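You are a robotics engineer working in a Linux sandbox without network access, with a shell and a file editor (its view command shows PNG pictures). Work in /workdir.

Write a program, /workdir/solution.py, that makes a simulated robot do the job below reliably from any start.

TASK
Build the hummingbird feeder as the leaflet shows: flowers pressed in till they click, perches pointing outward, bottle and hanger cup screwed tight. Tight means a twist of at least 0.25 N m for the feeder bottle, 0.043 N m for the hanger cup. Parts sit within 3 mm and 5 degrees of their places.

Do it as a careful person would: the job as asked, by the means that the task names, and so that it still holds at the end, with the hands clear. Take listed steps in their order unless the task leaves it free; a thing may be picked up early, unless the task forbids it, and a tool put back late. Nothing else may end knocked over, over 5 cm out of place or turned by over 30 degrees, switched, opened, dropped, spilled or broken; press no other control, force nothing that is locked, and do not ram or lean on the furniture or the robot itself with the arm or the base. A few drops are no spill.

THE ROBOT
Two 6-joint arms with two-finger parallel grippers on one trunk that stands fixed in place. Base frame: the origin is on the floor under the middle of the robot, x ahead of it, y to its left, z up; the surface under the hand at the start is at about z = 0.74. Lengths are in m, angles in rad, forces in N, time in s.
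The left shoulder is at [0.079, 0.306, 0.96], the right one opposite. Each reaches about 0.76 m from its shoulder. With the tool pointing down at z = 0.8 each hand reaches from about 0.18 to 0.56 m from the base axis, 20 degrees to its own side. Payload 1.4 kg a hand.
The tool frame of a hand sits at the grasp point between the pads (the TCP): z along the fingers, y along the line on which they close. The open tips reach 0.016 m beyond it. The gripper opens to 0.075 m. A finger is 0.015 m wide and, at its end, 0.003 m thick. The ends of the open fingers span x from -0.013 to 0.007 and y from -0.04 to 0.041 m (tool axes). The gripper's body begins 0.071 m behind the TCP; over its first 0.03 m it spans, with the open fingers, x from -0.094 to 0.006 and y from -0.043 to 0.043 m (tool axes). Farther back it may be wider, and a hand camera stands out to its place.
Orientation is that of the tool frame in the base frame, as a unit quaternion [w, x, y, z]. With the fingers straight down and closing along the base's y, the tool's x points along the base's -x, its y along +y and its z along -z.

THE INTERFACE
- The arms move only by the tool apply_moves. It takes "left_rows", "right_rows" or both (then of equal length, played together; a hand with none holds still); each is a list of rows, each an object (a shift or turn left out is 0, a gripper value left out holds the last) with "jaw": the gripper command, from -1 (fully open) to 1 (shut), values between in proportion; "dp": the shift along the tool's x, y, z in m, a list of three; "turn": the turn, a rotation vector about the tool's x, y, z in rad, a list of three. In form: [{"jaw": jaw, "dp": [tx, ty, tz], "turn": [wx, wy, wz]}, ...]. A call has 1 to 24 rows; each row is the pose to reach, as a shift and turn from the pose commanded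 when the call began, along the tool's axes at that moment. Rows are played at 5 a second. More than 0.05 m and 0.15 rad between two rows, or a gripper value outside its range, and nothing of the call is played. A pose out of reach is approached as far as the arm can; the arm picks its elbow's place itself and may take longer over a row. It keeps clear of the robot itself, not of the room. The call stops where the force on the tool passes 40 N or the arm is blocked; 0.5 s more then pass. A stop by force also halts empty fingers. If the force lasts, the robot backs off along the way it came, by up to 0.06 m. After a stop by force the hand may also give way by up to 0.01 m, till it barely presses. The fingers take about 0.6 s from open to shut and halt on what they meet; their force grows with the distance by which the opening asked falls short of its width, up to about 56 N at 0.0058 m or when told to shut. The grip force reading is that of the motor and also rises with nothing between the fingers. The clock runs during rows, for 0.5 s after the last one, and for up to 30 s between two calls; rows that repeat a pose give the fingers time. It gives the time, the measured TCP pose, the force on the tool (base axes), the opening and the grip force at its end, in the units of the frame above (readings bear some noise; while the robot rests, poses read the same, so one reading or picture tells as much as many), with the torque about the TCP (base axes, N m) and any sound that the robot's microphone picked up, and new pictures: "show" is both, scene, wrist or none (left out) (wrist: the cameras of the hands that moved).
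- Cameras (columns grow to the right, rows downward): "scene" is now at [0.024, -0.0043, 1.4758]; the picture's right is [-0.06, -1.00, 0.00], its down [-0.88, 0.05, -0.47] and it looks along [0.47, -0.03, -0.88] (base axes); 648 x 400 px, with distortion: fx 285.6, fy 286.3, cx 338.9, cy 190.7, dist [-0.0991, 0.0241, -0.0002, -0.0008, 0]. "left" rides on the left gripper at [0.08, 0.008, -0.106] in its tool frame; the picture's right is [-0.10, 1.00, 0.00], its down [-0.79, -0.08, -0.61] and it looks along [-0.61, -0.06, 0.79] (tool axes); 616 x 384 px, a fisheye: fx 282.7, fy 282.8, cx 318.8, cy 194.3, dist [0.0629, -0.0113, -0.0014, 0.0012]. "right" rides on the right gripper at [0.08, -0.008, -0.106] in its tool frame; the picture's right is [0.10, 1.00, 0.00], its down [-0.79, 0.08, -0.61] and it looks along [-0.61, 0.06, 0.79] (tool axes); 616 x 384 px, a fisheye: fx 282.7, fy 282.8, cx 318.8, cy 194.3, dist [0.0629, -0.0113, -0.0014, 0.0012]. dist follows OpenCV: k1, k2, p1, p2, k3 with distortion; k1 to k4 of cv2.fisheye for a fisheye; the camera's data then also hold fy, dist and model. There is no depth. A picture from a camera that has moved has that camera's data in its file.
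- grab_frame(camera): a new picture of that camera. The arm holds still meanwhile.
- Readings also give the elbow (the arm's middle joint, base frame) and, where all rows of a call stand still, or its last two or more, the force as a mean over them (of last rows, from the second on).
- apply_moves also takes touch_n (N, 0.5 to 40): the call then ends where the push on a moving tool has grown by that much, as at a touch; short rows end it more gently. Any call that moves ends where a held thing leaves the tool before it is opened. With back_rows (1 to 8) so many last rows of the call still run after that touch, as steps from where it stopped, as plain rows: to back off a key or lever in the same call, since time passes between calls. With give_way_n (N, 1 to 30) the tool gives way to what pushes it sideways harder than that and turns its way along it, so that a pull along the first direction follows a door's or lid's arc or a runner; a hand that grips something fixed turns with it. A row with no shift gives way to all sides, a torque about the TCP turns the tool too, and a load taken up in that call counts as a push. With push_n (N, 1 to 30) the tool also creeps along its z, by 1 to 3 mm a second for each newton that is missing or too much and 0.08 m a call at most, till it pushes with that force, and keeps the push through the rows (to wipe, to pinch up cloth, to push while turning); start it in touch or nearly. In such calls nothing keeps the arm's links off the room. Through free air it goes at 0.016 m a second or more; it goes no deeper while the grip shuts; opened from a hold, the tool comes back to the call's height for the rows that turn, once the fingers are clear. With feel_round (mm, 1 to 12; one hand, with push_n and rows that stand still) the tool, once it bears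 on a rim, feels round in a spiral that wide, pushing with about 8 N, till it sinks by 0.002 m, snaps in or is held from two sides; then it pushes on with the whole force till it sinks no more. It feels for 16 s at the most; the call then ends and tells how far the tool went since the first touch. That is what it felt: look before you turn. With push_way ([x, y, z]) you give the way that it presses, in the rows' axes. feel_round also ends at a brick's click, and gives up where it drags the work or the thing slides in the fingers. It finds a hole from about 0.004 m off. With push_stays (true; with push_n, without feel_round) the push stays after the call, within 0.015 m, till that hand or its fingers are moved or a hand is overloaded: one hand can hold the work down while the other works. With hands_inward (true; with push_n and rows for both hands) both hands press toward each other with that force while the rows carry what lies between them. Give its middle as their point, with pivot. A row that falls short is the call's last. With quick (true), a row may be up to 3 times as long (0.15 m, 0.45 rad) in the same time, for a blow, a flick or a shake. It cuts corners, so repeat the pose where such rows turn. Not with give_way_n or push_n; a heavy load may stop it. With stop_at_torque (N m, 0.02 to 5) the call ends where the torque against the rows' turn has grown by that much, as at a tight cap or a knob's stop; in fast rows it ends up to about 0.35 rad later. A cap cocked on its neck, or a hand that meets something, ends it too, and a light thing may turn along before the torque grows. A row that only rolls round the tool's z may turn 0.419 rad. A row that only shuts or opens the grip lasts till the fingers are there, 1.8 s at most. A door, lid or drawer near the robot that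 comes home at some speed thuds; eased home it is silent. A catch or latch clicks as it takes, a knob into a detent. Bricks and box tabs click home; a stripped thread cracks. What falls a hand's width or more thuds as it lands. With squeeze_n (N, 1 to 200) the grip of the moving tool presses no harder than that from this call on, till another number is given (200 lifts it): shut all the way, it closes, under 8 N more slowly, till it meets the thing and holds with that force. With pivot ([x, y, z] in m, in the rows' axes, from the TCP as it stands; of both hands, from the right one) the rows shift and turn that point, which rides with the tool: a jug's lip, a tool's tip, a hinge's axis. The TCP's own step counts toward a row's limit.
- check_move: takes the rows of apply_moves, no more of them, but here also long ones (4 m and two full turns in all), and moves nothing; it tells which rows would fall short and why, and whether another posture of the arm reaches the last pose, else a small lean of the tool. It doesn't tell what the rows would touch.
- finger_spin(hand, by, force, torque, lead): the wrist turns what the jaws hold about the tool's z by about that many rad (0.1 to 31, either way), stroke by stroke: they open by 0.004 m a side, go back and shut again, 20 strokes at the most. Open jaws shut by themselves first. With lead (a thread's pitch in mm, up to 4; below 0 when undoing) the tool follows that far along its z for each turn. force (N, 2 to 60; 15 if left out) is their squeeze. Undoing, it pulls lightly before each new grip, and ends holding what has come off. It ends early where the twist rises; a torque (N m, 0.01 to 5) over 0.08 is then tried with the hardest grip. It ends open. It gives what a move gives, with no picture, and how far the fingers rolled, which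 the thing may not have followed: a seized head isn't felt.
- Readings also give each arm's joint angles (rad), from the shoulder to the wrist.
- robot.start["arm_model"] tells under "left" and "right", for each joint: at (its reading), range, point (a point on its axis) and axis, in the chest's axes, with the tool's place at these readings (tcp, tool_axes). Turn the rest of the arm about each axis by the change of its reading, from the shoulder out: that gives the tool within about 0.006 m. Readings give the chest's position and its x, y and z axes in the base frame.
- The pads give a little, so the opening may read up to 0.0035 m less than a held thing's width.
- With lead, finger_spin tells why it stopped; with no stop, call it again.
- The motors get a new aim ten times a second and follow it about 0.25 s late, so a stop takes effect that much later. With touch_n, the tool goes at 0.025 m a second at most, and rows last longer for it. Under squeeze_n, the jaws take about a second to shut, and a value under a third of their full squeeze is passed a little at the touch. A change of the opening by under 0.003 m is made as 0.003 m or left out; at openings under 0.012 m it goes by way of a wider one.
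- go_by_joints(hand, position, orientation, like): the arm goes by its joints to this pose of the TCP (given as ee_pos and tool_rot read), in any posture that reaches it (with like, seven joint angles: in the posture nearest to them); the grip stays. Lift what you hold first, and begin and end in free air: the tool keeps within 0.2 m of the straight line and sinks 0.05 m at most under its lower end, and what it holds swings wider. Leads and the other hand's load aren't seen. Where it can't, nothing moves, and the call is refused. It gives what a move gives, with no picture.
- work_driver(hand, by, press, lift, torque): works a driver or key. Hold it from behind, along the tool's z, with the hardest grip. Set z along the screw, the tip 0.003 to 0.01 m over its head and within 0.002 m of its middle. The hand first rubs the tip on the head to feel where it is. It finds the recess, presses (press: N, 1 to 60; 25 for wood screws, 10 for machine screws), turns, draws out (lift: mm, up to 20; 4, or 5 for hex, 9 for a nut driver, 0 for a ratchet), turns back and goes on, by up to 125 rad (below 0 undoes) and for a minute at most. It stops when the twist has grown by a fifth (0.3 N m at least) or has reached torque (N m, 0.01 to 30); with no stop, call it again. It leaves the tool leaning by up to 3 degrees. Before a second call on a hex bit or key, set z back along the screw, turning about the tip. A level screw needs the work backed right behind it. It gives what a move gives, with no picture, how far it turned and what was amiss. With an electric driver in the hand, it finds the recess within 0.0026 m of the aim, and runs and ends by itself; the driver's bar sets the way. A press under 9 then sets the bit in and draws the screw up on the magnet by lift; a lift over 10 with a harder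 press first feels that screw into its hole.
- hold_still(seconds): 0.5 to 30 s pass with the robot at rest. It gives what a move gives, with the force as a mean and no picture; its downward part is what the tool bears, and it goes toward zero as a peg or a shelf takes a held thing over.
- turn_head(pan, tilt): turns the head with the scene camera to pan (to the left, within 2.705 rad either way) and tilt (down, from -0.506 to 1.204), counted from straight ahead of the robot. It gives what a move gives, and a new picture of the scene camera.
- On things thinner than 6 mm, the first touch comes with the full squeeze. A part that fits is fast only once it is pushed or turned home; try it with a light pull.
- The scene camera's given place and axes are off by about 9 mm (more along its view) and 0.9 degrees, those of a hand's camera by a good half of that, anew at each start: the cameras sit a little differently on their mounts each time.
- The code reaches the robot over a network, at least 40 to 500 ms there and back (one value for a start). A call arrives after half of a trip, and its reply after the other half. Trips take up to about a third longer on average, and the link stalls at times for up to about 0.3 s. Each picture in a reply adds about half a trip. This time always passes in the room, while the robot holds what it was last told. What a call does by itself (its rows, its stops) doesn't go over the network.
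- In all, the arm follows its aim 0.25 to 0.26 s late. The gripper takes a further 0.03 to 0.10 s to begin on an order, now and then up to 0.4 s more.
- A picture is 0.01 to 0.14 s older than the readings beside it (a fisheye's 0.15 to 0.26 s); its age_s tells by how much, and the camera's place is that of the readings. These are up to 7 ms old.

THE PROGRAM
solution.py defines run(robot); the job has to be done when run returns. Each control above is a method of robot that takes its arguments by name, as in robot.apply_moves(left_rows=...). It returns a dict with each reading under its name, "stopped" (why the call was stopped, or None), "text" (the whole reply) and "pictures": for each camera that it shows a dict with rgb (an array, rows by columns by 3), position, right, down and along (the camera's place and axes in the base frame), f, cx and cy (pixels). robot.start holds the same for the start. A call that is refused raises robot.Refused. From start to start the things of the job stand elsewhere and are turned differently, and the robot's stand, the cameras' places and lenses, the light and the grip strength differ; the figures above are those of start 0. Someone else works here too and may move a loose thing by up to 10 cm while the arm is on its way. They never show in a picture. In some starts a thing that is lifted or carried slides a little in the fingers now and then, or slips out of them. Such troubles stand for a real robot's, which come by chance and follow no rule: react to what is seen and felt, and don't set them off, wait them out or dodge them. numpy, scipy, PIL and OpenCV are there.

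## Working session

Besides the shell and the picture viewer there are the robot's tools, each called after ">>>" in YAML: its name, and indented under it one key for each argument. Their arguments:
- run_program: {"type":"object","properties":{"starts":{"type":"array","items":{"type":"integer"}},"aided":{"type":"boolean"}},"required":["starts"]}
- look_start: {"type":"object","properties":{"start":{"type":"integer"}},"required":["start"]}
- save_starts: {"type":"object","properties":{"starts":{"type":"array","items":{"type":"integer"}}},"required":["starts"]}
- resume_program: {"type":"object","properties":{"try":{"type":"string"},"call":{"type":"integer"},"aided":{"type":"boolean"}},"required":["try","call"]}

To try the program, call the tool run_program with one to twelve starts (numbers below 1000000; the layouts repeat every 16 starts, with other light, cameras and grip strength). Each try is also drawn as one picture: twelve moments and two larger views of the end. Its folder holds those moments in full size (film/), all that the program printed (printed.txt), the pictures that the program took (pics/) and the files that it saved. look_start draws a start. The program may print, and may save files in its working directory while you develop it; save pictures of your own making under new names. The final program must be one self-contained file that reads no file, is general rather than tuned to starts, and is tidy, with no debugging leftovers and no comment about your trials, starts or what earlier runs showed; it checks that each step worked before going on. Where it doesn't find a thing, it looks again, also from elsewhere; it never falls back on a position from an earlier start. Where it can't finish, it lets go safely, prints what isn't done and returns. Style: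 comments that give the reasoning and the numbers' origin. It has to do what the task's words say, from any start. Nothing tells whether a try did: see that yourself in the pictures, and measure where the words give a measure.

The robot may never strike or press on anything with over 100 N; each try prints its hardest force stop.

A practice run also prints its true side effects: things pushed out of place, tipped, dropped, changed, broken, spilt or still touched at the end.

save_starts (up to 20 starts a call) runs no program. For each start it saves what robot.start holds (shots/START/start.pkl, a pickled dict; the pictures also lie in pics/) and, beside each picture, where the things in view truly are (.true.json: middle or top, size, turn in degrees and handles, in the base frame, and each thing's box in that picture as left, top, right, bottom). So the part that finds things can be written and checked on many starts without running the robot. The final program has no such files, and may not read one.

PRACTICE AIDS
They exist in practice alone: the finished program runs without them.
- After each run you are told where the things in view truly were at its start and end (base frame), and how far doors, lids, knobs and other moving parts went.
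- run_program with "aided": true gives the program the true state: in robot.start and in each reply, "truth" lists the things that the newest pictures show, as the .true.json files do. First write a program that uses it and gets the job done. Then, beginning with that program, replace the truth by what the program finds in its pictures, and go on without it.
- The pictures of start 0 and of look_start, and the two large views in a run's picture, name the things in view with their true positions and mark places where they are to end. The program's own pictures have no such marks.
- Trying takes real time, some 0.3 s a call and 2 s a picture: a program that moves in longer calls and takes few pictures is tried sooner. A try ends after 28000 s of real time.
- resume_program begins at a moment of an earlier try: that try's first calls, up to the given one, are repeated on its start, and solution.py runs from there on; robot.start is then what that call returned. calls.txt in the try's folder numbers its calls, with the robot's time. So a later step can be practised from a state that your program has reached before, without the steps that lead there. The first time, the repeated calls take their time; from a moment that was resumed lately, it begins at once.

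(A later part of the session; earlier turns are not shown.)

```bash
cd /workdir/dev/src; cat 10_frames.py 20_shapes.py 55_kinds.py
```

```text
"""Build the hummingbird feeder: cover, three flowers, three perches, bottle, hanger cup.

The arms' readings are off by millimetres and degrees, the fits are below a millimetre.  So every
part has a shape model whose outline is fitted to the hand cameras' pictures, and one Kalman filter
estimates the parts' poses together with the errors of the arms and cameras.  Grasps, hand-overs
and paths are searched in that estimate.  Lengths are in m, except that shapes are drawn in mm.
"""
from collections import namedtuple
from itertools import islice

import cv2
import numpy as np
from scipy import fft, ndimage
from scipy.spatial import Delaunay, cKDTree
from scipy.spatial.transform import Rotation

MM = 0.001
DEG = np.pi / 180
TABLE = 0.74
X, Y, Z = np.eye(3)


class Failed(Exception):
    """A step did not work; the caller may try it another way."""


class Changed(Failed):
    """A thing has turned out to lie otherwise than was planned for."""


class Blocked(Failed):
    """There is no free way for an arm, so it has not moved."""


# ---------------------------------------------------------------- frames (4 x 4, or stacks of them)

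def unit(v):
    return v / (np.linalg.norm(v, axis=-1, keepdims=True) + 1e-15)


def ramp(value, zero, one):
    return np.clip((value - zero) / (one - zero), 0, 1)


def frame(rotation=np.eye(3), place=(0, 0, 0)):
    rotation, place = np.asarray(rotation), np.asarray(place)
    out = np.zeros(np.broadcast_shapes(rotation.shape[:-2], place.shape[:-1]) + (4, 4))
    out[..., :3, :3], out[..., :3, 3], out[..., 3, 3] = rotation, place, 1
    return out


def shift(x=0.0, y=0.0, z=0.0):
    return frame(place=np.stack(np.broadcast_arrays(x, y, z), -1))


def turn(axis, angle):
    cross = np.cross(np.eye(3), axis)
    angle = np.asarray(angle, float)[..., None, None]
    return frame(np.eye(3) + np.sin(angle) * cross + (1 - np.cos(angle)) * (cross @ cross))


def inverse(pose):
    back = np.swapaxes(pose[..., :3, :3], -1, -2)
    return frame(back, -(back @ pose[..., :3, 3:])[..., 0])


def apply(pose, points):
    return np.atleast_2d(points) @ np.swapaxes(pose[..., :3, :3], -1, -2) + pose[..., None, :3, 3]


def to_twist(pose):
    """The shift and the rotation vector of a pose, as six numbers."""
    return np.concatenate([pose[..., :3, 3], Rotation.from_matrix(pose[..., :3, :3]).as_rotvec()], -1)


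def from_twist(twist):
    return frame(Rotation.from_rotvec(twist[..., 3:]).as_matrix(), twist[..., :3])


def adjoint(pose):
    """Turns a small motion given in the pose's own axes into one about the base frame's origin."""
    rotation = pose[:3, :3]
    return np.block([[rotation, np.cross(np.eye(3), pose[:3, 3]) @ rotation], [np.zeros((3, 3)), rotation]])


def angle_between(a, b):
    trace = (a[..., :3, :3] * b[..., :3, :3]).sum((-1, -2))
    return np.arccos(np.clip((trace - 1) / 2, -1, 1))


def heading(pose):
    return np.arctan2(pose[1, 0], pose[0, 0])


def facing(direction):
    """Frames whose z points along the given unit vectors."""
    direction = np.asarray(direction, float)
    return turn(Z, np.arctan2(direction[..., 1], direction[..., 0])) @ turn(Y, np.arccos(direction[..., 2]))


def circle(count, period=2 * np.pi):
    return np.arange(count) * period / count


def combos(*stacks):
    """The product of one frame from each stack, for every choice."""
    out = np.eye(4)[None]
    for stack in stacks:
        out = (out[:, None] @ np.reshape(stack, (1, -1, 4, 4))).reshape(-1, 4, 4)
    return out


def all_turns(directions, rolls, period=2 * np.pi):
    """Evenly spread orientations: z along a Fibonacci spiral, with several rolls about it."""
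    k = np.arange(directions)
    return combos(turn(Z, k * np.pi * (3 - 5 ** 0.5)) @ turn(Y, np.arccos(1 - 2 * k / (directions - 1))),
                  turn(Z, circle(rolls, period)))


# ---------------------------------------------------------------- shapes

NOTHING, RED, YELLOW, GREEN, COPPER, CLEAR, BOARD, DARK, TINTED = range(9)


def ring(radius, count, centre=(0, 0), phase=0.0):
    """A polygon that stands for a circle: its corners lie as far outside as its sides lie inside."""
    angle = circle(count) + phase
    return np.add(centre, radius * (1 + (np.pi / count) ** 2 / 3) * np.c_[np.cos(angle), np.sin(angle)])


def polygon(half_width, count):
    angle = circle(count) + np.pi / count
    return half_width / np.cos(np.pi / count) * np.c_[np.cos(angle), np.sin(angle)]


def oblong(x0, x1, y0, y1):
    return np.array([[x1, y1], [x0, y1], [x0, y0], [x1, y0]], float)


def lifted(loop, z):
    return np.c_[loop, np.full(len(loop), z)]


def loft(sections, hollow=False):
    """A solid through (outline, height) sections, going up its outside and down its inside."""
    loops = [lifted(*section) for section in sections]
    n, m = len(loops[0]), len(loops)
    i, j = np.arange(n), (np.arange(n) + 1) % n
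    faces = []
    for k in range(m if hollow else m - 1):
        a, b = k * n, (k + 1) % m * n
        faces += [np.c_[a + i, a + j, b + j], np.c_[a + i, b + j, b + i]]
    if not hollow:
        loops += [loops[0].mean(0), loops[-1].mean(0)]
        top = (m - 1) * n
        faces += [np.c_[np.full(n, m * n), j, i], np.c_[np.full(n, m * n + 1), top + i, top + j]]
    return np.vstack(loops), np.vstack(faces)


def lathe(profile, count, centre=(0, 0), hollow=False):
    return loft([(ring(radius, count, centre), z) for radius, z in profile], hollow)


def tube(outer, inner, z0, z1, count, centre=(0, 0)):
    return lathe([(outer, z0), (outer, z1), (inner, z1), (inner, z0)], count, centre, True)


def square_tube(outer, inner, z0, z1, centre=(0, 0)):
    return loft([(polygon(h, 4) + centre, z) for h, z in ((outer, z0), (outer, z1), (inner, z1), (inner, z0))], True)


def prism(outline, z0, z1):
    return loft([(outline, z0), (outline, z1)])


def placed(solid, pose):
    return apply(pose, solid[0]), solid[1]


def rod(a, b, radius):
    way = np.subtract(b, a)
    return placed(prism(ring(radius, 10), 0, np.linalg.norm(way)), shift(*a) @ facing(unit(way)))


def plate(outline, holes, z0, z1):
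    loops = [outline] + holes
    points = np.vstack(loops)
    owner = np.repeat(np.arange(len(loops)), [len(loop) for loop in loops])
    flat = Delaunay(points).simplices
    flat = flat[~((owner[flat] == owner[flat[:, :1]]).all(1) & (owner[flat[:, 0]] > 0))]
    n = len(points)
    faces = [flat[:, ::-1], flat + n]
    for k in range(len(loops)):
        i = np.flatnonzero(owner == k)
        j = np.roll(i, 1 if k else -1)
        faces += [np.c_[i, j, j + n], np.c_[i, j + n, i + n]]
    return np.vstack([lifted(points, z0), lifted(points, z1)]), np.vstack(faces)


class Shape:
    """A triangle mesh from (solid in mm, colour) pairs, with its edges and points on its skin."""

    def __init__(self, solids):
        starts = np.cumsum([0] + [len(vertices) for (vertices, _), _ in solids])
        self.vertices = np.vstack([vertices for (vertices, _), _ in solids]) * MM
        self.faces = np.vstack([faces + start for ((_, faces), _), start in zip(solids, starts)])
        self.colours = np.concatenate([np.full(len(faces), colour) for (_, faces), colour in solids])
        self.glossy = self.colours == TINTED
        self.colours[self.glossy] = RED
        a, b, c = np.moveaxis(self.vertices[self.faces], 1, 0)
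        self.normals = unit(np.cross(b - a, c - a))
        pairs = np.sort(np.vstack([self.faces[:, [k, k - 1]] for k in range(3)]), 1)
        order = np.lexsort(pairs.T)
        sides = (order % len(self.faces)).reshape(-1, 2)
        bend = (self.normals[sides[:, 0]] * self.normals[sides[:, 1]]).sum(1)
        bent = bend < 0.99999
        self.edges, self.sides, self.sharp = pairs[order][::2][bent], sides[bent], bend[bent] < 0.5
        self.centre = (self.vertices.min(0) + self.vertices.max(0)) / 2
        self.radius = np.linalg.norm(self.vertices - self.centre, axis=1).max()
        self._skins, self._tree = {}, None

    def skin(self, spacing):
        """Points on the surface, one for each cube of that size, and their colours."""
        if spacing not in self._skins:
            corners = self.vertices[self.faces]
            area = np.linalg.norm(np.cross(corners[:, 1] - corners[:, 0], corners[:, 2] - corners[:, 0]), axis=1)
            face = np.repeat(np.arange(len(area)), np.ceil(2.5 * area / spacing ** 2).astype(int))
            shares = np.random.default_rng(0).dirichlet([1, 1, 1], len(face))
            points = (corners[face] * shares[..., None]).sum(1)
            keep = np.unique(np.round(points / spacing) @ [1, 1e3, 1e6], return_index=True)[1]
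            self._skins[spacing] = points[keep], self.colours[face[keep]]
        return self._skins[spacing]

    def distance(self, points, limit):
        if self._tree is None:
            self._tree = cKDTree(self.skin(1.2 * MM)[0])
        return np.minimum(self._tree.query(points, distance_upper_bound=limit, eps=0.05)[0], limit)


# The sizes below come from fitting these shapes to close pictures of the parts.  A part's z runs
# up its axis as mounted, from the end that goes in first.
THIRDS = circle(3)
TUBE_CIRCLE, SOCKET_CIRCLE = 40, 65


def on_thirds(radius):
    return radius * np.c_[np.cos(THIRDS), np.sin(THIRDS)]


def basin_shape(outer=56.6, inner=53.1, foot=3, rim=26, floor=4.7, neck_outer=17.2, neck_inner=13.6, neck_top=38.6,
                tube_outer=7.2, tube_inner=4.3, tube_top=32.2, socket_outer=8.3, socket_inner=5.3,
                socket_foot=0.9, socket_top=22.2):
    socket = square_tube(socket_outer, socket_inner, socket_foot, socket_top, (SOCKET_CIRCLE, 0))
    return Shape([(lathe([(outer, foot), (outer, rim), (inner, rim), (inner, floor)], 48), CLEAR),
                  (tube(neck_outer, neck_inner, floor, neck_top, 24), CLEAR)]
                 + [(tube(tube_outer, tube_inner, floor, tube_top, 14, c), CLEAR) for c in on_thirds(TUBE_CIRCLE)]
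                 + [(placed(socket, turn(Z, a)), RED) for a in THIRDS])


def cover_shape(outer=57, thick=3, hole=8.1, collar_outer=23.3, collar_inner=18.3, top=17.6):
    holes = [ring(collar_inner + 1, 24)] + [ring(hole, 16, c) for c in on_thirds(TUBE_CIRCLE)]
    return Shape([(plate(ring(outer, 48), holes, 0, thick), RED),
                  (tube(collar_outer, collar_inner, 0.01, top, 32), RED)])


def flower_shape(stem=3.7, tip=2.3, under=15.7, top=23.5, petal=4.95, petal_circle=7.5):
    angle = circle(36)
    aside = (angle + np.pi / 6) % (np.pi / 3) - np.pi / 6
    reach = petal_circle * np.cos(aside) + np.sqrt(petal ** 2 - (petal_circle * np.sin(aside)) ** 2)
    head = reach[:, None] * np.c_[np.cos(angle), np.sin(angle)]
    return Shape([(lathe([(tip, 0), (stem, 1.5), (stem, under + 1)], 12), YELLOW), (prism(head, under, top), YELLOW)])


def perch_shape(peg=5.05, tip=3.5, taper=2.8, under=18.8, block=6.55, top=34.2, arm_z=25, arm=33.5, bar=21.1, wire=2.5):
    return Shape([(loft([(polygon(tip, 4), 0), (polygon(peg, 4), taper), (polygon(peg, 4), under + 1)]), GREEN),
                  (prism(polygon(block, 4), under, top), GREEN),
                  (rod((0, 0, arm_z), (arm, 0, arm_z), wire), GREEN),
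                  (rod((arm, -bar, arm_z), (arm, bar, arm_z), wire), GREEN)])


def bottle_shape(neck=12.6, neck_top=19.3, shoulder=22.5, belly=27.7, belly0=29, belly1=117.5, crown=18.5,
                 crown_top=132, cap=12.3, cap_top=136, stud=3.6, top=147):
    wall = [(neck, 0), (neck, neck_top), (shoulder, neck_top + 0.1), *((belly, z) for z in np.linspace(belly0, belly1, 5)), (crown, crown_top)]
    return Shape([(lathe(wall, 64), TINTED), (lathe([(cap, crown_top + 0.01), (cap, cap_top), (stud, cap_top), (stud, top)], 20), RED)])


def cup_shape(boss=9.4, bore=5.2, under=12.9, outer=22.6, inner=20.3, rim=32.8, eye=8.6, eye_z=47, wire=1.6):
    wall = [(bore, 9), (bore, 0), (boss, 0), (boss, under), (outer, under), (outer, rim), (inner, rim), (inner, under + 2)]
    hoop = lathe([(eye + wire * np.cos(a), wire * np.sin(a)) for a in circle(6)], 14, hollow=True)
    return Shape([(lathe(wall, 24), COPPER), (rod((0, 0, under), (0, 0, eye_z - eye), wire), COPPER),
                  (placed(hoop, shift(z=eye_z) @ turn(X, np.pi / 2)), COPPER)])


def board_shape(length, width, fittings):
    slab = prism(oblong(-length / 2, length / 2, -width / 2, width / 2), 0, 8)
    return Shape([(solid, BOARD) for solid in [slab] + fittings])


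def rack_shape(ring_x=-46, outer=22.2, inner=14.4, top=29.6, pin_x=48, pin=2.5, pin_top=21):
    return board_shape(190, 90, [tube(outer, inner, 7, top, 20, (ring_x, 0)),
                                 prism(ring(pin, 8, (pin_x, 0)), 7, pin_top)])


def flower_board_shape(pitch=77, outer=9.2, inner=4.6, top=23):
    return board_shape(220, 60, [tube(outer, inner, 7, top, 12, (x, 0)) for x in (-pitch, 0, pitch)])


def perch_board_shape(pitch=76.6, socket_y=18.2, outer=10, inner=5.9, socket_top=23.8, post_y=-16.3, post_x=6, post=3.9, top=28.6):
    places = (-pitch, 0, pitch)
    return board_shape(230, 80, [square_tube(outer, inner, 7, socket_top, (x, socket_y)) for x in places]
                       + [prism(oblong(x - post_x, x + post_x, post_y - post, post_y + post), 7, top) for x in places])


# A finger in the tool frame: z, its slanted edge's x (the straight edge is at FINGER_EDGE), and how
# far its inner and outer faces lie from the pad's plane.
FINGER = np.array([[-56, -96.3, 3.8, 26], [-42, -62.2, 3.1, 20.5], [-30, -45.7, 2.5, 15.4], [-20, -37.2, 1.9, 11],
                   [-10, -28.3, 1.4, 7.1], [0, -20, 0.9, 5.5], [8, -11.8, 0.4, 4], [14.8, -3.8, 0, 3]])
FINGER_EDGE = 7.6
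FULL_OPENING = 0.075


def fingers_shape(opening):
    half = opening / MM / 2
    shape = Shape([(loft([(oblong(x, FINGER_EDGE, *sorted([side * (half + inner), side * (half + outer)])), z)
                          for z, x, inner, outer in FINGER]), DARK) for side in (-1, 1)])
    # The rear half is seen against the equally dark gripper, so it has no outline.
    shape.colours[shape.vertices[shape.faces, 2].min(1) < -31 * MM] = NOTHING
    return shape


# ---------------------------------------------------------------- the kinds of things, and how to hold them

class Grips:
    """Hand poses in a part's frame, with the width between the pads and whether they do for mounting."""

    def __init__(self, shape, spots, weight):
        """spots: (middle between the pads, turns of the closing line y, width, mm from the fingertips, mounts)."""
        poses, widths, mounts = [], [], []
        for middle, turns, width, inset, mount in spots:
            some = combos(shift(*np.multiply(middle, MM)), turns, turn(Y, circle(24)), turn(Z, [0, np.pi]),
                          shift(z=(inset - FINGER[-1, 0]) * MM))
            some = some[self.gap(shape, some, (width + 5) * MM) > 1.5 * MM]
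            poses.append(some)
            widths += [width * MM] * len(some)
            mounts.append(-some[:, 2, 2] > mount)
        self.poses, self.widths, self.mounts = np.concatenate(poses), np.array(widths), np.concatenate(mounts)
        # Thin spots make poor grips, and so do those far from the middle of a heavy part: it may swing round.
        levers = np.linalg.norm(self.poses[:, :3, 3] - shape.centre, axis=1)
        self.costs = 0.8 * (self.widths < 6 * MM) + 4 * ramp(weight * levers, 0.07, 0.09)
        # How near the fingers pass the part itself as they come, wide open or barely.
        self.gaps = [[self.gap(shape, pose @ shift(z=[0, -0.01, -0.02]), width + wider).min()
                      for pose, width in zip(self.poses, self.widths)] for wider in (16 * MM, 9 * MM)]
        self.gaps = np.array(self.gaps)

    @staticmethod
    def gap(shape, poses, opening):
        hand = hand_spheres(opening)
        return (shape.distance(apply(poses, hand[:, :3]), 0.05) - hand[:, 3]).min(1)


class Kind:
    """period: the turn about z after which it looks the same.  tumbles: the orientations to try when it may
    lie any way.  level: it normally stands flat.  squeeze, weight: in N."""

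    def __init__(self, name, shape, colour, period, tumbles=None, level=False, spots=(), squeeze=25, weight=0.0, screwed=False):
        self.name, self.shape, self.colour, self.period = name, shape, colour, period
        self.tumbles, self.level, self.squeeze, self.weight, self.screwed = tumbles, level, squeeze, weight, screwed
        self.grips = Grips(shape, spots, weight) if spots else None


def half_turn(count):
    return turn(Z, circle(count, np.pi))


# A grip mounts its part if the fingers point down the part's axis at least this well (a cosine).
# What is to be screwed has to be held straight from behind.
SLANTED, STRAIGHT, NEVER = 0.49, 0.999, 2
BASIN = Kind("basin", basin_shape(), CLEAR, 2 * np.pi / 3, level=True, weight=2.0,
             spots=[((x, y, 15), turn(Z, angle), 16.6, 5.5, NEVER) for (x, y), angle in zip(on_thirds(SOCKET_CIRCLE + 3), THIRDS)])
COVER = Kind("cover", cover_shape(), RED, 2 * np.pi / 3, all_turns(120, 4, 2 * np.pi / 3), level=True,
             spots=[((0, 0, z), half_turn(9), 46.6, 5.5, SLANTED) for z in (12, 14.5)])
FLOWER = Kind("flower", flower_shape(), YELLOW, np.pi / 3, all_turns(100, 2, np.pi / 3),
              spots=[((0, 0, 20), half_turn(3), 22.9, 4.5, SLANTED), ((0, 0, 5), half_turn(6), 7.4, 5, NEVER)])
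PERCH = Kind("perch", perch_shape(), GREEN, 2 * np.pi, all_turns(150, 20),
             spots=[((0, 0, 28), half_turn(1), 13.1, 6, SLANTED), ((2, 0, 31), half_turn(1), 13.1, 4.5, SLANTED),
                    ((0, 0, 8), half_turn(2), 10.1, 5, NEVER), ((22, 0, 25), half_turn(1), 5, 5, NEVER),
                    ((31, 0, 25), turn(X, np.pi / 2), 5, 6, NEVER)])
BOTTLE = Kind("bottle", bottle_shape(), RED, 0, all_turns(500, 1), squeeze=45, weight=1.6, screwed=True,
              spots=[((0, 0, z), half_turn(4), 55, 10, mount) for z, mount in ((42, NEVER), (56, NEVER), (80, NEVER), (108, STRAIGHT))]
              + [((0, 0, 9), half_turn(12), 25.2, 6, NEVER)])
CUP = Kind("hanger cup", cup_shape(), COPPER, np.pi, all_turns(180, 3, np.pi), squeeze=15, screwed=True,
           spots=[((0, 0, 24), half_turn(6), 45.2, 6, STRAIGHT), ((0, 0, 5.5), half_turn(6), 18.8, 5, NEVER),
                  ((0, 0, 49), half_turn(1), 3.2, 8, NEVER)])
# The boards that the parts came on are only known as obstacles.
BOARDS = [Kind("bottle rack", rack_shape(), BOARD, 2 * np.pi, level=True),
          Kind("flower board", flower_board_shape(), BOARD, np.pi, level=True),
          Kind("perch board", perch_board_shape(), BOARD, 2 * np.pi, level=True)]
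# The gripper's body and roll housing, as far as they hide things from the other camera.
HAND_BODY = Shape([(prism(oblong(-94, 6, -43, 43), -101, -57), NOTHING), (prism(ring(32, 10, (-44, 0)), -200, -100), NOTHING)])

# How far a thing may have shifted unseen: standing flat, lying any way, in the fingers, mounted.
SLACK_LEVEL, SLACK_LOOSE = spread((0.02, 0.02, 0), (0, 0, 0.2)), spread(0.008, 0.15)
SLACK_HELD, SLACK_MOUNTED = spread(3 * MM, 0.15), spread(2.5 * MM, 0.1)


class Thing(Node):
    def __init__(self, belief, kind):
        self.kind, self.shape, self.known, self.slack = kind, kind.shape, False, SLACK_LOOSE
        self.failed, self.turned = [], 0.0  # the picks that did not work; how far it has been screwed down
        super().__init__(belief, None, np.eye(4), np.zeros(6))

    def give(self):
        """Its motions for shifts along and turns about the axes in which it gives: at its middle, its seat or the pads."""
        seat = np.eye(4) if isinstance(self.parent, Thing) else inverse(self.value)
        axes = adjoint(shift(*self.shape.centre) if self.parent is None else seat)
        axes[5] *= self.kind.period > 0  # no picture shows a round thing's turn about its axis
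        return axes

    def blur(self, deviation):
        return self.give() @ super().blur(deviation) @ self.give().T

    def put(self, parent, pose, deviation, slack):
        self.reset(parent, pose if parent is None else inverse(parent.pose()) @ pose, deviation)
        self.known, self.slack = True, slack

    def lose(self):
        self.put(None, self.pose(), SLACK_LOOSE, SLACK_LOOSE)
        self.known = False

    def stand(self, pose, doubt):
        """Level on the table at this place and heading."""
        pose = shift(pose[0, 3], pose[1, 3], TABLE) @ turn(Z, heading(pose))
        self.put(None, pose, spread((doubt, doubt, 1 * MM), (0.003, 0.003, doubt / 0.04)), SLACK_LEVEL)

    def trouble(self, arm):
        """An added cost for each grip: those like one that has failed are tried last."""
        poses = self.kind.grips.poses
        return sum((3 * ramp(angle_between(poses, pick.grip), 0.7, 0) for pick in self.failed if pick.arm is arm), np.zeros(len(poses)))

    def middle(self):
        return apply(self.pose(), self.shape.centre)[0]
```

```bash
cd /workdir/dev/src; cat 50_arm.py
```

```text
# ---------------------------------------------------------------- the arms

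# Link lengths and joint ranges are those of robot.start["arm_model"], without its dummy third joint.
UPPER_ARM, FOREARM, WRIST, TOOL = 0.264, (0.245, 0.06), 0.074, (0.044, 0.1663)
LOWEST = np.array([-2.583, -1.536, 0.035, -1.536, 0.035, -2.059])
HIGHEST = np.array([3.019, 2.059, 3.054, 1.536, 3.107, 2.059])
# From the readings while pressing on the table: each joint's spring (N m / rad), and how far it stays
# behind its aim through friction (rad).
STIFFNESS = np.array([80, 80, 80, 10, 10, 10.0])
FRICTION = np.array([3.5, 11.5, 9, 6, 6, 5]) * 1e-3
PLAY = 0.003  # half the first joint's backlash; gravity keeps the others' to one side
# Rough link masses (link, centre, kg): only the trend of the sag matters, its size is estimated.
MASSES = ((1, (0, 0, 0.13), 1.2), (2, (0.12, 0, 0.05), 0.9), (3, (0.05, 0, 0.03), 0.45), (4, (0, 0, 0), 0.35),
          (5, (-0.03, 0, -0.1), 0.8))
DOWN = turn(Y, np.pi)
# What the error model leaves unexplained at one posture.
WOBBLE = spread(0.7 * MM, 0.004)


def link_frames(sign, q):
    """The six link frames (the last is the tool's) over the arm's foot; sign is 1 for the right arm."""
    q = np.moveaxis(q, -1, 0)
    steps = (shift(z=0.04) @ turn(Z, sign * q[0]), shift(0.02) @ turn(Y, q[1]),
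             shift(z=UPPER_ARM) @ turn(Y, q[2] - np.pi / 2), shift(FOREARM[0], 0, FOREARM[1]) @ turn(Y, q[3]),
             shift(WRIST) @ turn(Z, sign * (np.pi / 2 - q[4])),
             turn(X, sign * q[5]) @ turn(Y, np.pi / 2) @ shift(TOOL[0], 0, TOOL[1]))
    frames = [steps[0]]
    for step in steps[1:]:
        frames.append(frames[-1] @ step)
    return np.stack(frames, -3)


def joint_motions(sign, frames):
    """For each joint the motion that one rad gives (..., 6 components, 6 joints), about the frames' origin."""
    axes = np.stack([sign * frames[..., 0, :3, 2], frames[..., 1, :3, 1], frames[..., 2, :3, 1], frames[..., 3, :3, 1],
                     -sign * frames[..., 4, :3, 2], sign * frames[..., 4, :3, 0]], -2)
    return np.swapaxes(np.concatenate([np.cross(frames[..., :3, 3][..., [0, 1, 2, 3, 4, 4], :], axes), axes], -1), -1, -2)


def joints_for(sign, pose):
    """Inverse kinematics, elbow up; NaN where the arm is too short."""
    wrist = apply(pose, np.array([-TOOL[0], 0, -TOOL[1]]))[..., 0, :]
    swing = np.arctan2(wrist[..., 1], wrist[..., 0])
    local = turn(Z, -swing) @ pose
    yaw, pitch = np.arcsin(np.clip(local[..., 1, 2], -1, 1)), np.arctan2(-local[..., 2, 2], local[..., 0, 2])
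    out = np.hypot(wrist[..., 0], wrist[..., 1]) - 0.02 - WRIST * np.cos(pitch)
    up = wrist[..., 2] - 0.04 + WRIST * np.sin(pitch)
    span, fore = np.hypot(out, up), np.hypot(*FOREARM)
    with np.errstate(invalid="ignore"):
        shoulder = np.arctan2(out, up) - np.arccos((UPPER_ARM ** 2 + span ** 2 - fore ** 2) / (2 * UPPER_ARM * span))
        elbow = np.arccos((span ** 2 - UPPER_ARM ** 2 - fore ** 2) / (2 * UPPER_ARM * fore))
    elbow = elbow + np.arctan2(FOREARM[1], FOREARM[0])
    roll = turn(Z, -yaw) @ turn(Y, -pitch) @ local
    return np.stack([sign * swing, shoulder, elbow, (pitch - shoulder - elbow + 1.5 * np.pi) % (2 * np.pi) - np.pi,
                     np.pi / 2 - sign * yaw, sign * np.arctan2(roll[..., 2, 1], roll[..., 1, 1])], -1)


def leeway(q):
    """How far (rad) a posture is from a joint's end, a straight elbow or the wrist's gimbal lock."""
    low, high = LOWEST + [0, 0, 0.45, 0, 0.15, 0], HIGHEST - [0, 0, 0, 0, 0.15, 0]
    return np.nan_to_num(np.minimum(q - low, high - q).min(-1), nan=-9)


class Joints(Node):
    """The chain from foot to tool.  Estimated for each joint: offset, sag under load, backlash."""

    def __init__(self, belief, foot, sign):
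        # Offsets (rad), sag (rad / N m), backlash (rad) and the first joint's play, from fits to many views.
        usual = np.r_[np.zeros(6), 0, 0.4, 1.2, 3, 2, 2, 0, 0, 0, 2, 1, 0, 2.5] * 1e-3
        super().__init__(belief, foot, usual, np.r_[25, 15, 15, 35, 25, 35, 0, 0.5, 1.2, 2.5, 2.5, 2.5, 0, 0, 0, 2, 2, 1.5, 1.2] * 1e-3)
        self.sign, self.read, self.play, self.known = sign, np.zeros(6), 0.0, (None, None, None, None)

    def causes(self, q):
        """(..., 6, 19): what each estimated quantity adds to each joint's angle at these readings."""
        frames = link_frames(self.sign, q)
        motions, load = joint_motions(self.sign, frames), np.zeros(q.shape)
        for link, centre, mass in MASSES:
            place = apply(frames[..., link, :, :], np.array(centre))[..., 0, :]
            rise = motions[..., 2, :] + motions[..., 3, :] * place[..., 1:2] - motions[..., 4, :] * place[..., :1]
            load -= 9.8 * mass * rise * (np.arange(6) <= link)
        eye = np.eye(6) + 0 * q[..., None]
        return np.concatenate([eye, eye * load[..., None], eye * np.tanh(load / 0.05)[..., None],
                               -eye[..., :1] * self.play_at(q)[..., None, None]], -1)

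    def play_at(self, q):
        return np.clip(self.play + (q[..., 0] - self.read[0]) / PLAY, -1, 1)

    def frames(self, q):
        return self.parent.pose() @ link_frames(self.sign, q + self.causes(q) @ self.value)

    def pose(self):
        inputs = (self.read, self.value, self.parent.value)
        if any(new is not old for new, old in zip(inputs, self.known)):
            self.known = inputs + (self.frames(self.read)[5],)
        return self.known[3]

    def motions(self):
        return joint_motions(self.sign, self.frames(self.read)) @ self.causes(self.read)

    def drift(self):
        return self.value - self.prior

    def step(self, change):
        self.value = self.value + change


def camera_pose(picture):
    u, _, v = np.linalg.svd(np.c_[picture["right"], picture["down"], picture["along"]])
    return frame(u @ v, picture["position"])


def eased(count):
    t = np.arange(1, count + 1) / count
    return t * t * (3 - 2 * t)


class Arm:
    """One arm: where its hand truly is, and moves that allow for its soft, sticky joints."""

    def __init__(self, robot, belief, side):
        self.robot, self.side, self.sign = robot, side, 1 if side == "right" else -1
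        self.origin = shift(0.06, -0.3 * self.sign, 0.92)
        self.foot = Node(belief, None, self.origin, spread(2 * MM, (0.012, 0.02, 0.001)))
        self.joints = Joints(belief, self.foot, self.sign)
        self.hand = Node(belief, self.joints, np.eye(4), WOBBLE)
        self.held, self.grip, self.span = None, None, 0.0  # the part in the hand, by which of its grips, how wide
        self.jaw, self.heard = FULL_OPENING, ""
        self.note(robot.start)
        self.aim, self.lags = self.q, np.array([-FRICTION, FRICTION])
        picture = robot.start["pictures"][side]
        self.camera = Node(belief, self.hand, inverse(self.read_pose(self.q)) @ camera_pose(picture),
                           spread((4 * MM, 4 * MM, 10 * MM), 0.01))
        self.cast = colour_cast(picture["rgb"])

    @property
    def q(self):
        return self.joints.read

    def pose(self):
        return self.hand.pose()

    def read_pose(self, q):
        return self.origin @ link_frames(self.sign, q)[..., 5, :, :]

    def note(self, reply):
        """Take in a reply's readings.  The position is the steadiest of them, so it refines the angles."""
        q = np.delete(reply[self.side + "_joint angles"], 2)
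        told = frame(Rotation.from_quat(np.roll(reply[self.side + "_tool_rot"], -1)).as_matrix(), reply[self.side + "_ee_pos"])
        frames = self.origin @ link_frames(self.sign, q)
        weights = 1 / spread(0.12 * MM, 0.001)
        rows = weights[:, None] * (adjoint(inverse(frames[5])) @ joint_motions(self.sign, frames))
        q = q + np.linalg.solve(rows.T @ rows + np.eye(6) / 0.0006 ** 2, rows.T @ (weights * to_twist(inverse(frames[5]) @ told)))
        # The unexplained error belongs to a posture: it fades as the arm moves on, and a new one comes.
        keep = np.exp(-abs(q - self.q).max() / 0.4)
        covariance = self.hand.belief.covariance
        covariance[self.hand.slot] *= keep
        covariance[:, self.hand.slot] *= keep
        self.hand.loosen(WOBBLE * np.sqrt(1.03 - keep ** 2))
        self.hand.value = self.hand.prior = from_twist(keep * to_twist(self.hand.value))
        self.joints.play, self.joints.read = self.joints.play_at(q), q
        self.width = reply[self.side + "_width"]
        self.force, self.twist = np.array(reply[self.side + "_force"]), reply[self.side + "_moment"][2]
        self.heard += reply.get("text", "")

    def solve(self, poses):
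        """The readings at which the hand truly has these poses."""
        true = joints_for(self.sign, inverse(self.foot.pose()) @ poses)
        q = true - self.joints.value[:6]
        good = leeway(q) > -0.1
        for _ in range(2):
            q[good] = true[good] - self.joints.causes(q[good]) @ self.joints.value
        return q

    def solve_near(self, poses):
        """The same close to the present posture, where the hand's present error holds too."""
        return self.solve(poses @ inverse(self.hand.value))

    def rows(self, aims):
        twists, last = to_twist(inverse(self.read_pose(self.aim)) @ self.read_pose(aims)), np.zeros(3)
        for twist in twists:  # past half a turn, a rotation vector has to run on and not flip
            twist[3:] = last = min(twist[3:], twist[3:] - 2 * np.pi * unit(twist[3:]), key=lambda way: np.linalg.norm(way - last))
        return {self.side + "_rows": [{"dp": t[:3].tolist(), "turn": t[3:].tolist(), "jaw": 1 - 2 * self.jaw / FULL_OPENING}
                                      for t in twists]}

    def allowed(self, corners):
        """Whether the robot, which keeps clear of itself, would go through these postures."""
        postures = np.vstack([np.linspace(a, b, 24 // len(corners) + 1)[1:] for a, b in zip([self.q] + corners, corners)])
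        try:
            return "short" not in self.robot.check_move(**self.rows(postures))["text"]
        except self.robot.Refused:
            return True  # too long to be checked in one go; play notices a row that falls short

    def play(self, aims, **options):
        """Send the joints' aims as rows.  Raises Failed if the robot stops or falls short on the way."""
        for some in np.array_split(aims, (len(aims) + 19) // 20):
            try:
                reply = self.robot.apply_moves(**self.rows(some), **options)
            except self.robot.Refused as refusal:
                raise Failed(f"the robot refuses a move of the {self.side} arm: {refusal}")
            self.note(reply)
            self.aim = some[-1]
            if reply["stopped"] or "out of reach" in reply["text"]:
                self.take_aim()
                raise Failed(f"the {self.side} arm stopped: {reply['stopped'] or 'out of reach'}")

    def take_aim(self):
        """After a stop the robot's commanded pose is unknown: command the present one outright."""
        for _ in range(4):
            self.aim, pose = self.q, self.read_pose(self.q)
            try:
                return self.note(self.robot.go_by_joints(
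                    hand=self.side, position=pose[:3, 3].tolist(), like=np.insert(self.q, 2, 0).tolist(),
                    orientation=np.roll(Rotation.from_matrix(pose[:3, :3]).as_quat(), 1).tolist()))
            except self.robot.Refused:  # too near the robot itself: up and away from it first
                away = pose[:3, :3].T @ [0.006, -0.004 * self.sign, 0.01]
                self.note(self.robot.apply_moves(**{self.side + "_rows": [{"dp": away.tolist()}]}))

    def learn_lags(self, before, sure):
        """Joints that have just come to rest from a free move show by how much they stay behind their aim."""
        moved, lag = self.q - before, np.clip(self.aim - self.q - self.bearing(self.q), -2 * FRICTION, 2 * FRICTION)
        for row, way in enumerate((-1, 1)):
            self.lags[row] += 0.25 * (lag - self.lags[row]) * ((way * moved > 0.004) & (way * sure > 0.99) & (way * lag > 0))

    def bearing(self, q):
        """How far the joints' aims have to lead to bear the held part."""
        if not self.held:
            return np.zeros(6)
        return self.winding(q, apply(self.read_pose(q) @ self.held.value, self.held.shape.centre)[0], self.held.kind.weight * Z)

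    def lead(self, ways, q=None):
        """What to add to the joints' aims so that they arrive, moving these ways (-1 to 1)."""
        return self.lags.mean(0) + ways * (self.lags[1] - self.lags[0]) / 2 + self.bearing(self.q if q is None else q)

    def spaced(self, aims):
        """The aims, with more between them wherever a step would pass a row's limits (0.05 m, 0.15 rad)."""
        if not np.isfinite(aims).all():
            raise Failed(f"the {self.side} arm cannot reach that far")
        out, last = [], self.aim
        for aim in aims:
            step = to_twist(inverse(self.read_pose(last)) @ self.read_pose(aim))
            count = int(max(np.linalg.norm(step[:3]) / 0.044, np.linalg.norm(step[3:]) / 0.135)) + 1
            out += list(np.linspace(last, aim, count + 1)[1:])
            last = aim
        return np.array(out)

    def leading(self, postures):
        """Aims for these postures, each joint's leading by its friction in the way that it moves; and the last ways."""
        ways = np.clip((self.aim - self.q - self.lead(0)) / (self.lead(1) - self.lead(0)), -1, 1)
        aims, last = [], self.q
        for q in postures:
            ways = np.clip(ways + (q - last) / 0.001, -1, 1)
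            aims.append(q + self.lead(ways, q))
            last = q
        return np.array(aims + aims[-1:]), ways

    def follow(self, postures):
        start, (aims, ways) = self.q, self.leading(postures)
        self.play(self.spaced(aims))
        # Near itself the robot may cut a row a little short without a word; all later rows would be off by that.
        if (abs(self.aim - self.q - self.lead(0)) > FRICTION + 0.014).any():
            self.take_aim()
        else:
            self.learn_lags(start, ways)

    def winding(self, postures, point, force, torque=np.zeros(3)):
        """How far each joint's aim has to lead for the hand to exert this force at a point, and this torque."""
        return np.r_[force, torque + np.cross(point, force)] @ joint_motions(self.sign, self.joints.frames(postures)) / STIFFNESS

    def settle(self, held, target, allowed, tries=5):
        """Bring a frame that rides on the hand to a target, within what is allowed along and about its axes.

        The big joints stick and then jump by 2 mm or so, so the wrist makes the last, small corrections.
        """
        extra = np.zeros(6)
        for _ in range(tries):
            pose = self.pose() @ held
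            miss = to_twist(inverse(pose) @ target) / allowed
            if abs(miss).max() < 1:
                return True
            rows = adjoint(inverse(pose)) @ joint_motions(self.sign, self.joints.frames(self.q)) / allowed[:, None]
            for moving in (np.arange(6) > 2, np.ones(6, bool)):
                some = rows * moving
                step = np.linalg.solve(some.T @ some + np.eye(6) / 0.02 ** 2, some.T @ miss)
                if abs(rows @ step - miss).max() < 0.7:
                    break
            way, before = np.sign(step) * (abs(step) > 0.001), self.q
            extra = np.where(extra * way > 0, extra, 0)
            aim = self.q + step * abs(way) + self.lead(way) + extra
            self.play(self.spaced([(self.aim + aim) / 2, aim, aim]))
            extra += np.where(abs(self.q - before) < 0.3 * abs(step), way * 0.25 * FRICTION, 0)
        return abs(to_twist(inverse(self.pose() @ held) @ target) / allowed).max() < 1

    def travel(self, corners):
        """Straight in joint space from corner to corner, slowing at each so that the lag cuts none."""
        postures, last = [], self.q
        for q in corners:
            poses = self.read_pose(np.linspace(last, q, 9))
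            steps = to_twist(inverse(poses[:-1]) @ poses[1:])
            count = 12 * max(np.linalg.norm(steps[:, :3], axis=1).max() / 0.04, np.linalg.norm(steps[:, 3:], axis=1).max() / 0.13)
            postures += list(last + eased(int(count) + 2)[:, None] * (q - last))
            last = q
        self.follow(postures)

    def line_to(self, pose, count):
        start = self.pose()
        return self.solve_near(start @ from_twist(eased(count)[:, None] * to_twist(inverse(start) @ pose)))

    def glide(self, pose, pace=0.008):
        """In a straight line, at about that many m a row."""
        step = to_twist(inverse(self.pose()) @ pose)
        postures = self.line_to(pose, int(max(np.linalg.norm(step[:3]) / pace, np.linalg.norm(step[3:]) / 0.07)) + 2)
        if leeway(postures).min() < -0.02:
            raise Failed(f"the {self.side} arm cannot reach that far")
        self.follow(postures)

    def relax(self):
        """Aim where the joints are, so that they press on nothing."""
        aim = self.q + self.lead(0)
        self.play(self.spaced([(self.aim + aim) / 2, aim]))

    def press(self, point, force):
        """Push with a force at a point of the hand, building it up over a second."""
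        aim = self.q + self.lead(0) + self.winding(self.q, point, force)
        try:
            self.play(self.spaced(self.aim + eased(5)[:, None] * (aim - self.aim)))
        except Failed:
            pass  # a hard push counts as a blocked arm; what it has done shows in the part

    def set_jaw(self, opening, **options):
        self.jaw = float(np.clip(opening, 0, FULL_OPENING))
        self.play(self.aim[None], **options)

    def load(self):
        """The weight (N) that the hand bears."""
        return -self.robot.hold_still(seconds=2)[self.side + "_force"][2]

    def gripping(self):
        """Whether the shut fingers have a thing of the expected width between them; the pads give by up to 3.5 mm."""
        return self.width > max(self.span - 4 * MM, 0.4 * self.span)

    def view(self):
        return View(self.robot.grab_frame(camera=self.side)["pictures"][self.side], self.camera, self.cast)


def finger_spheres():
    """(x, y from the pad's plane, z, radius) of spheres that fill one finger."""
    out = []
    for z in (14, 11, 8, 4, 0, -5, -10, -16, -23, -31, -41, -53):
        x, inner, outer = (np.interp(z, FINGER[:, 0], FINGER[:, k]) for k in (1, 2, 3))
        r = (outer - inner) / 2
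        count = int((FINGER_EDGE - x - 2 * r) / max(1.6 * r, 3.2)) + 2
        out += [(along, inner + r, z, r) for along in np.linspace(x + r, FINGER_EDGE - r, count)]
    return np.array(out) * MM


FINGER_SPHERES = finger_spheres()
# Finger slide, roll housing and camera with its stalk (tool frame), and the links (link, x, z, radius), in mm.
BODY_SPHERES = np.array([(x, y, -84, 20) for x in (-80, -56, -32, -8) for y in (-30, 0, 30)]
                        + [(-44, 0, z, 37) for z in (-115, -145, -175, -200)]
                        + [(10, 0, -122, 16), (35, 0, -124, 14), (60, 0, -122, 14), (88, 0, -118, 27)]) * MM
LINK_SPHERES = ([(1, 0, z, 50) for z in (130, 200, 264)] + [(2, x, 60, 48) for x in (40, 90, 140, 190, 245)]
                + [(3, 37, 20, 48), (3, 74, 35, 48)])


def hand_spheres(opening):
    finger = FINGER_SPHERES + [0, opening / 2, 0, 0]
    return np.vstack([finger, finger * [1, -1, 1, 1], BODY_SPHERES])


def arm_spheres(frames, opening):
    """Centres (..., n, 3) and radii of spheres round the whole arm."""
    hand = hand_spheres(opening)
    links = [apply(frames[..., link, :, :], np.array([x, 0, z]) * MM) for link, x, z, _ in LINK_SPHERES]
    return (np.concatenate([apply(frames[..., 5, :, :], hand[:, :3])] + links, -2),
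            np.r_[hand[:, 3], [r * MM for *_, r in LINK_SPHERES]])


def gaps(centres, radii, other_centres, other_radii):
    """For each of the first spheres, the gap to the nearest of the others."""
    squares = (centres ** 2).sum(-1)[..., None] + (other_centres ** 2).sum(-1) - 2 * centres @ other_centres.T
    return (np.sqrt(np.maximum(squares, 0)) - other_radii).min(-1) - radii
```

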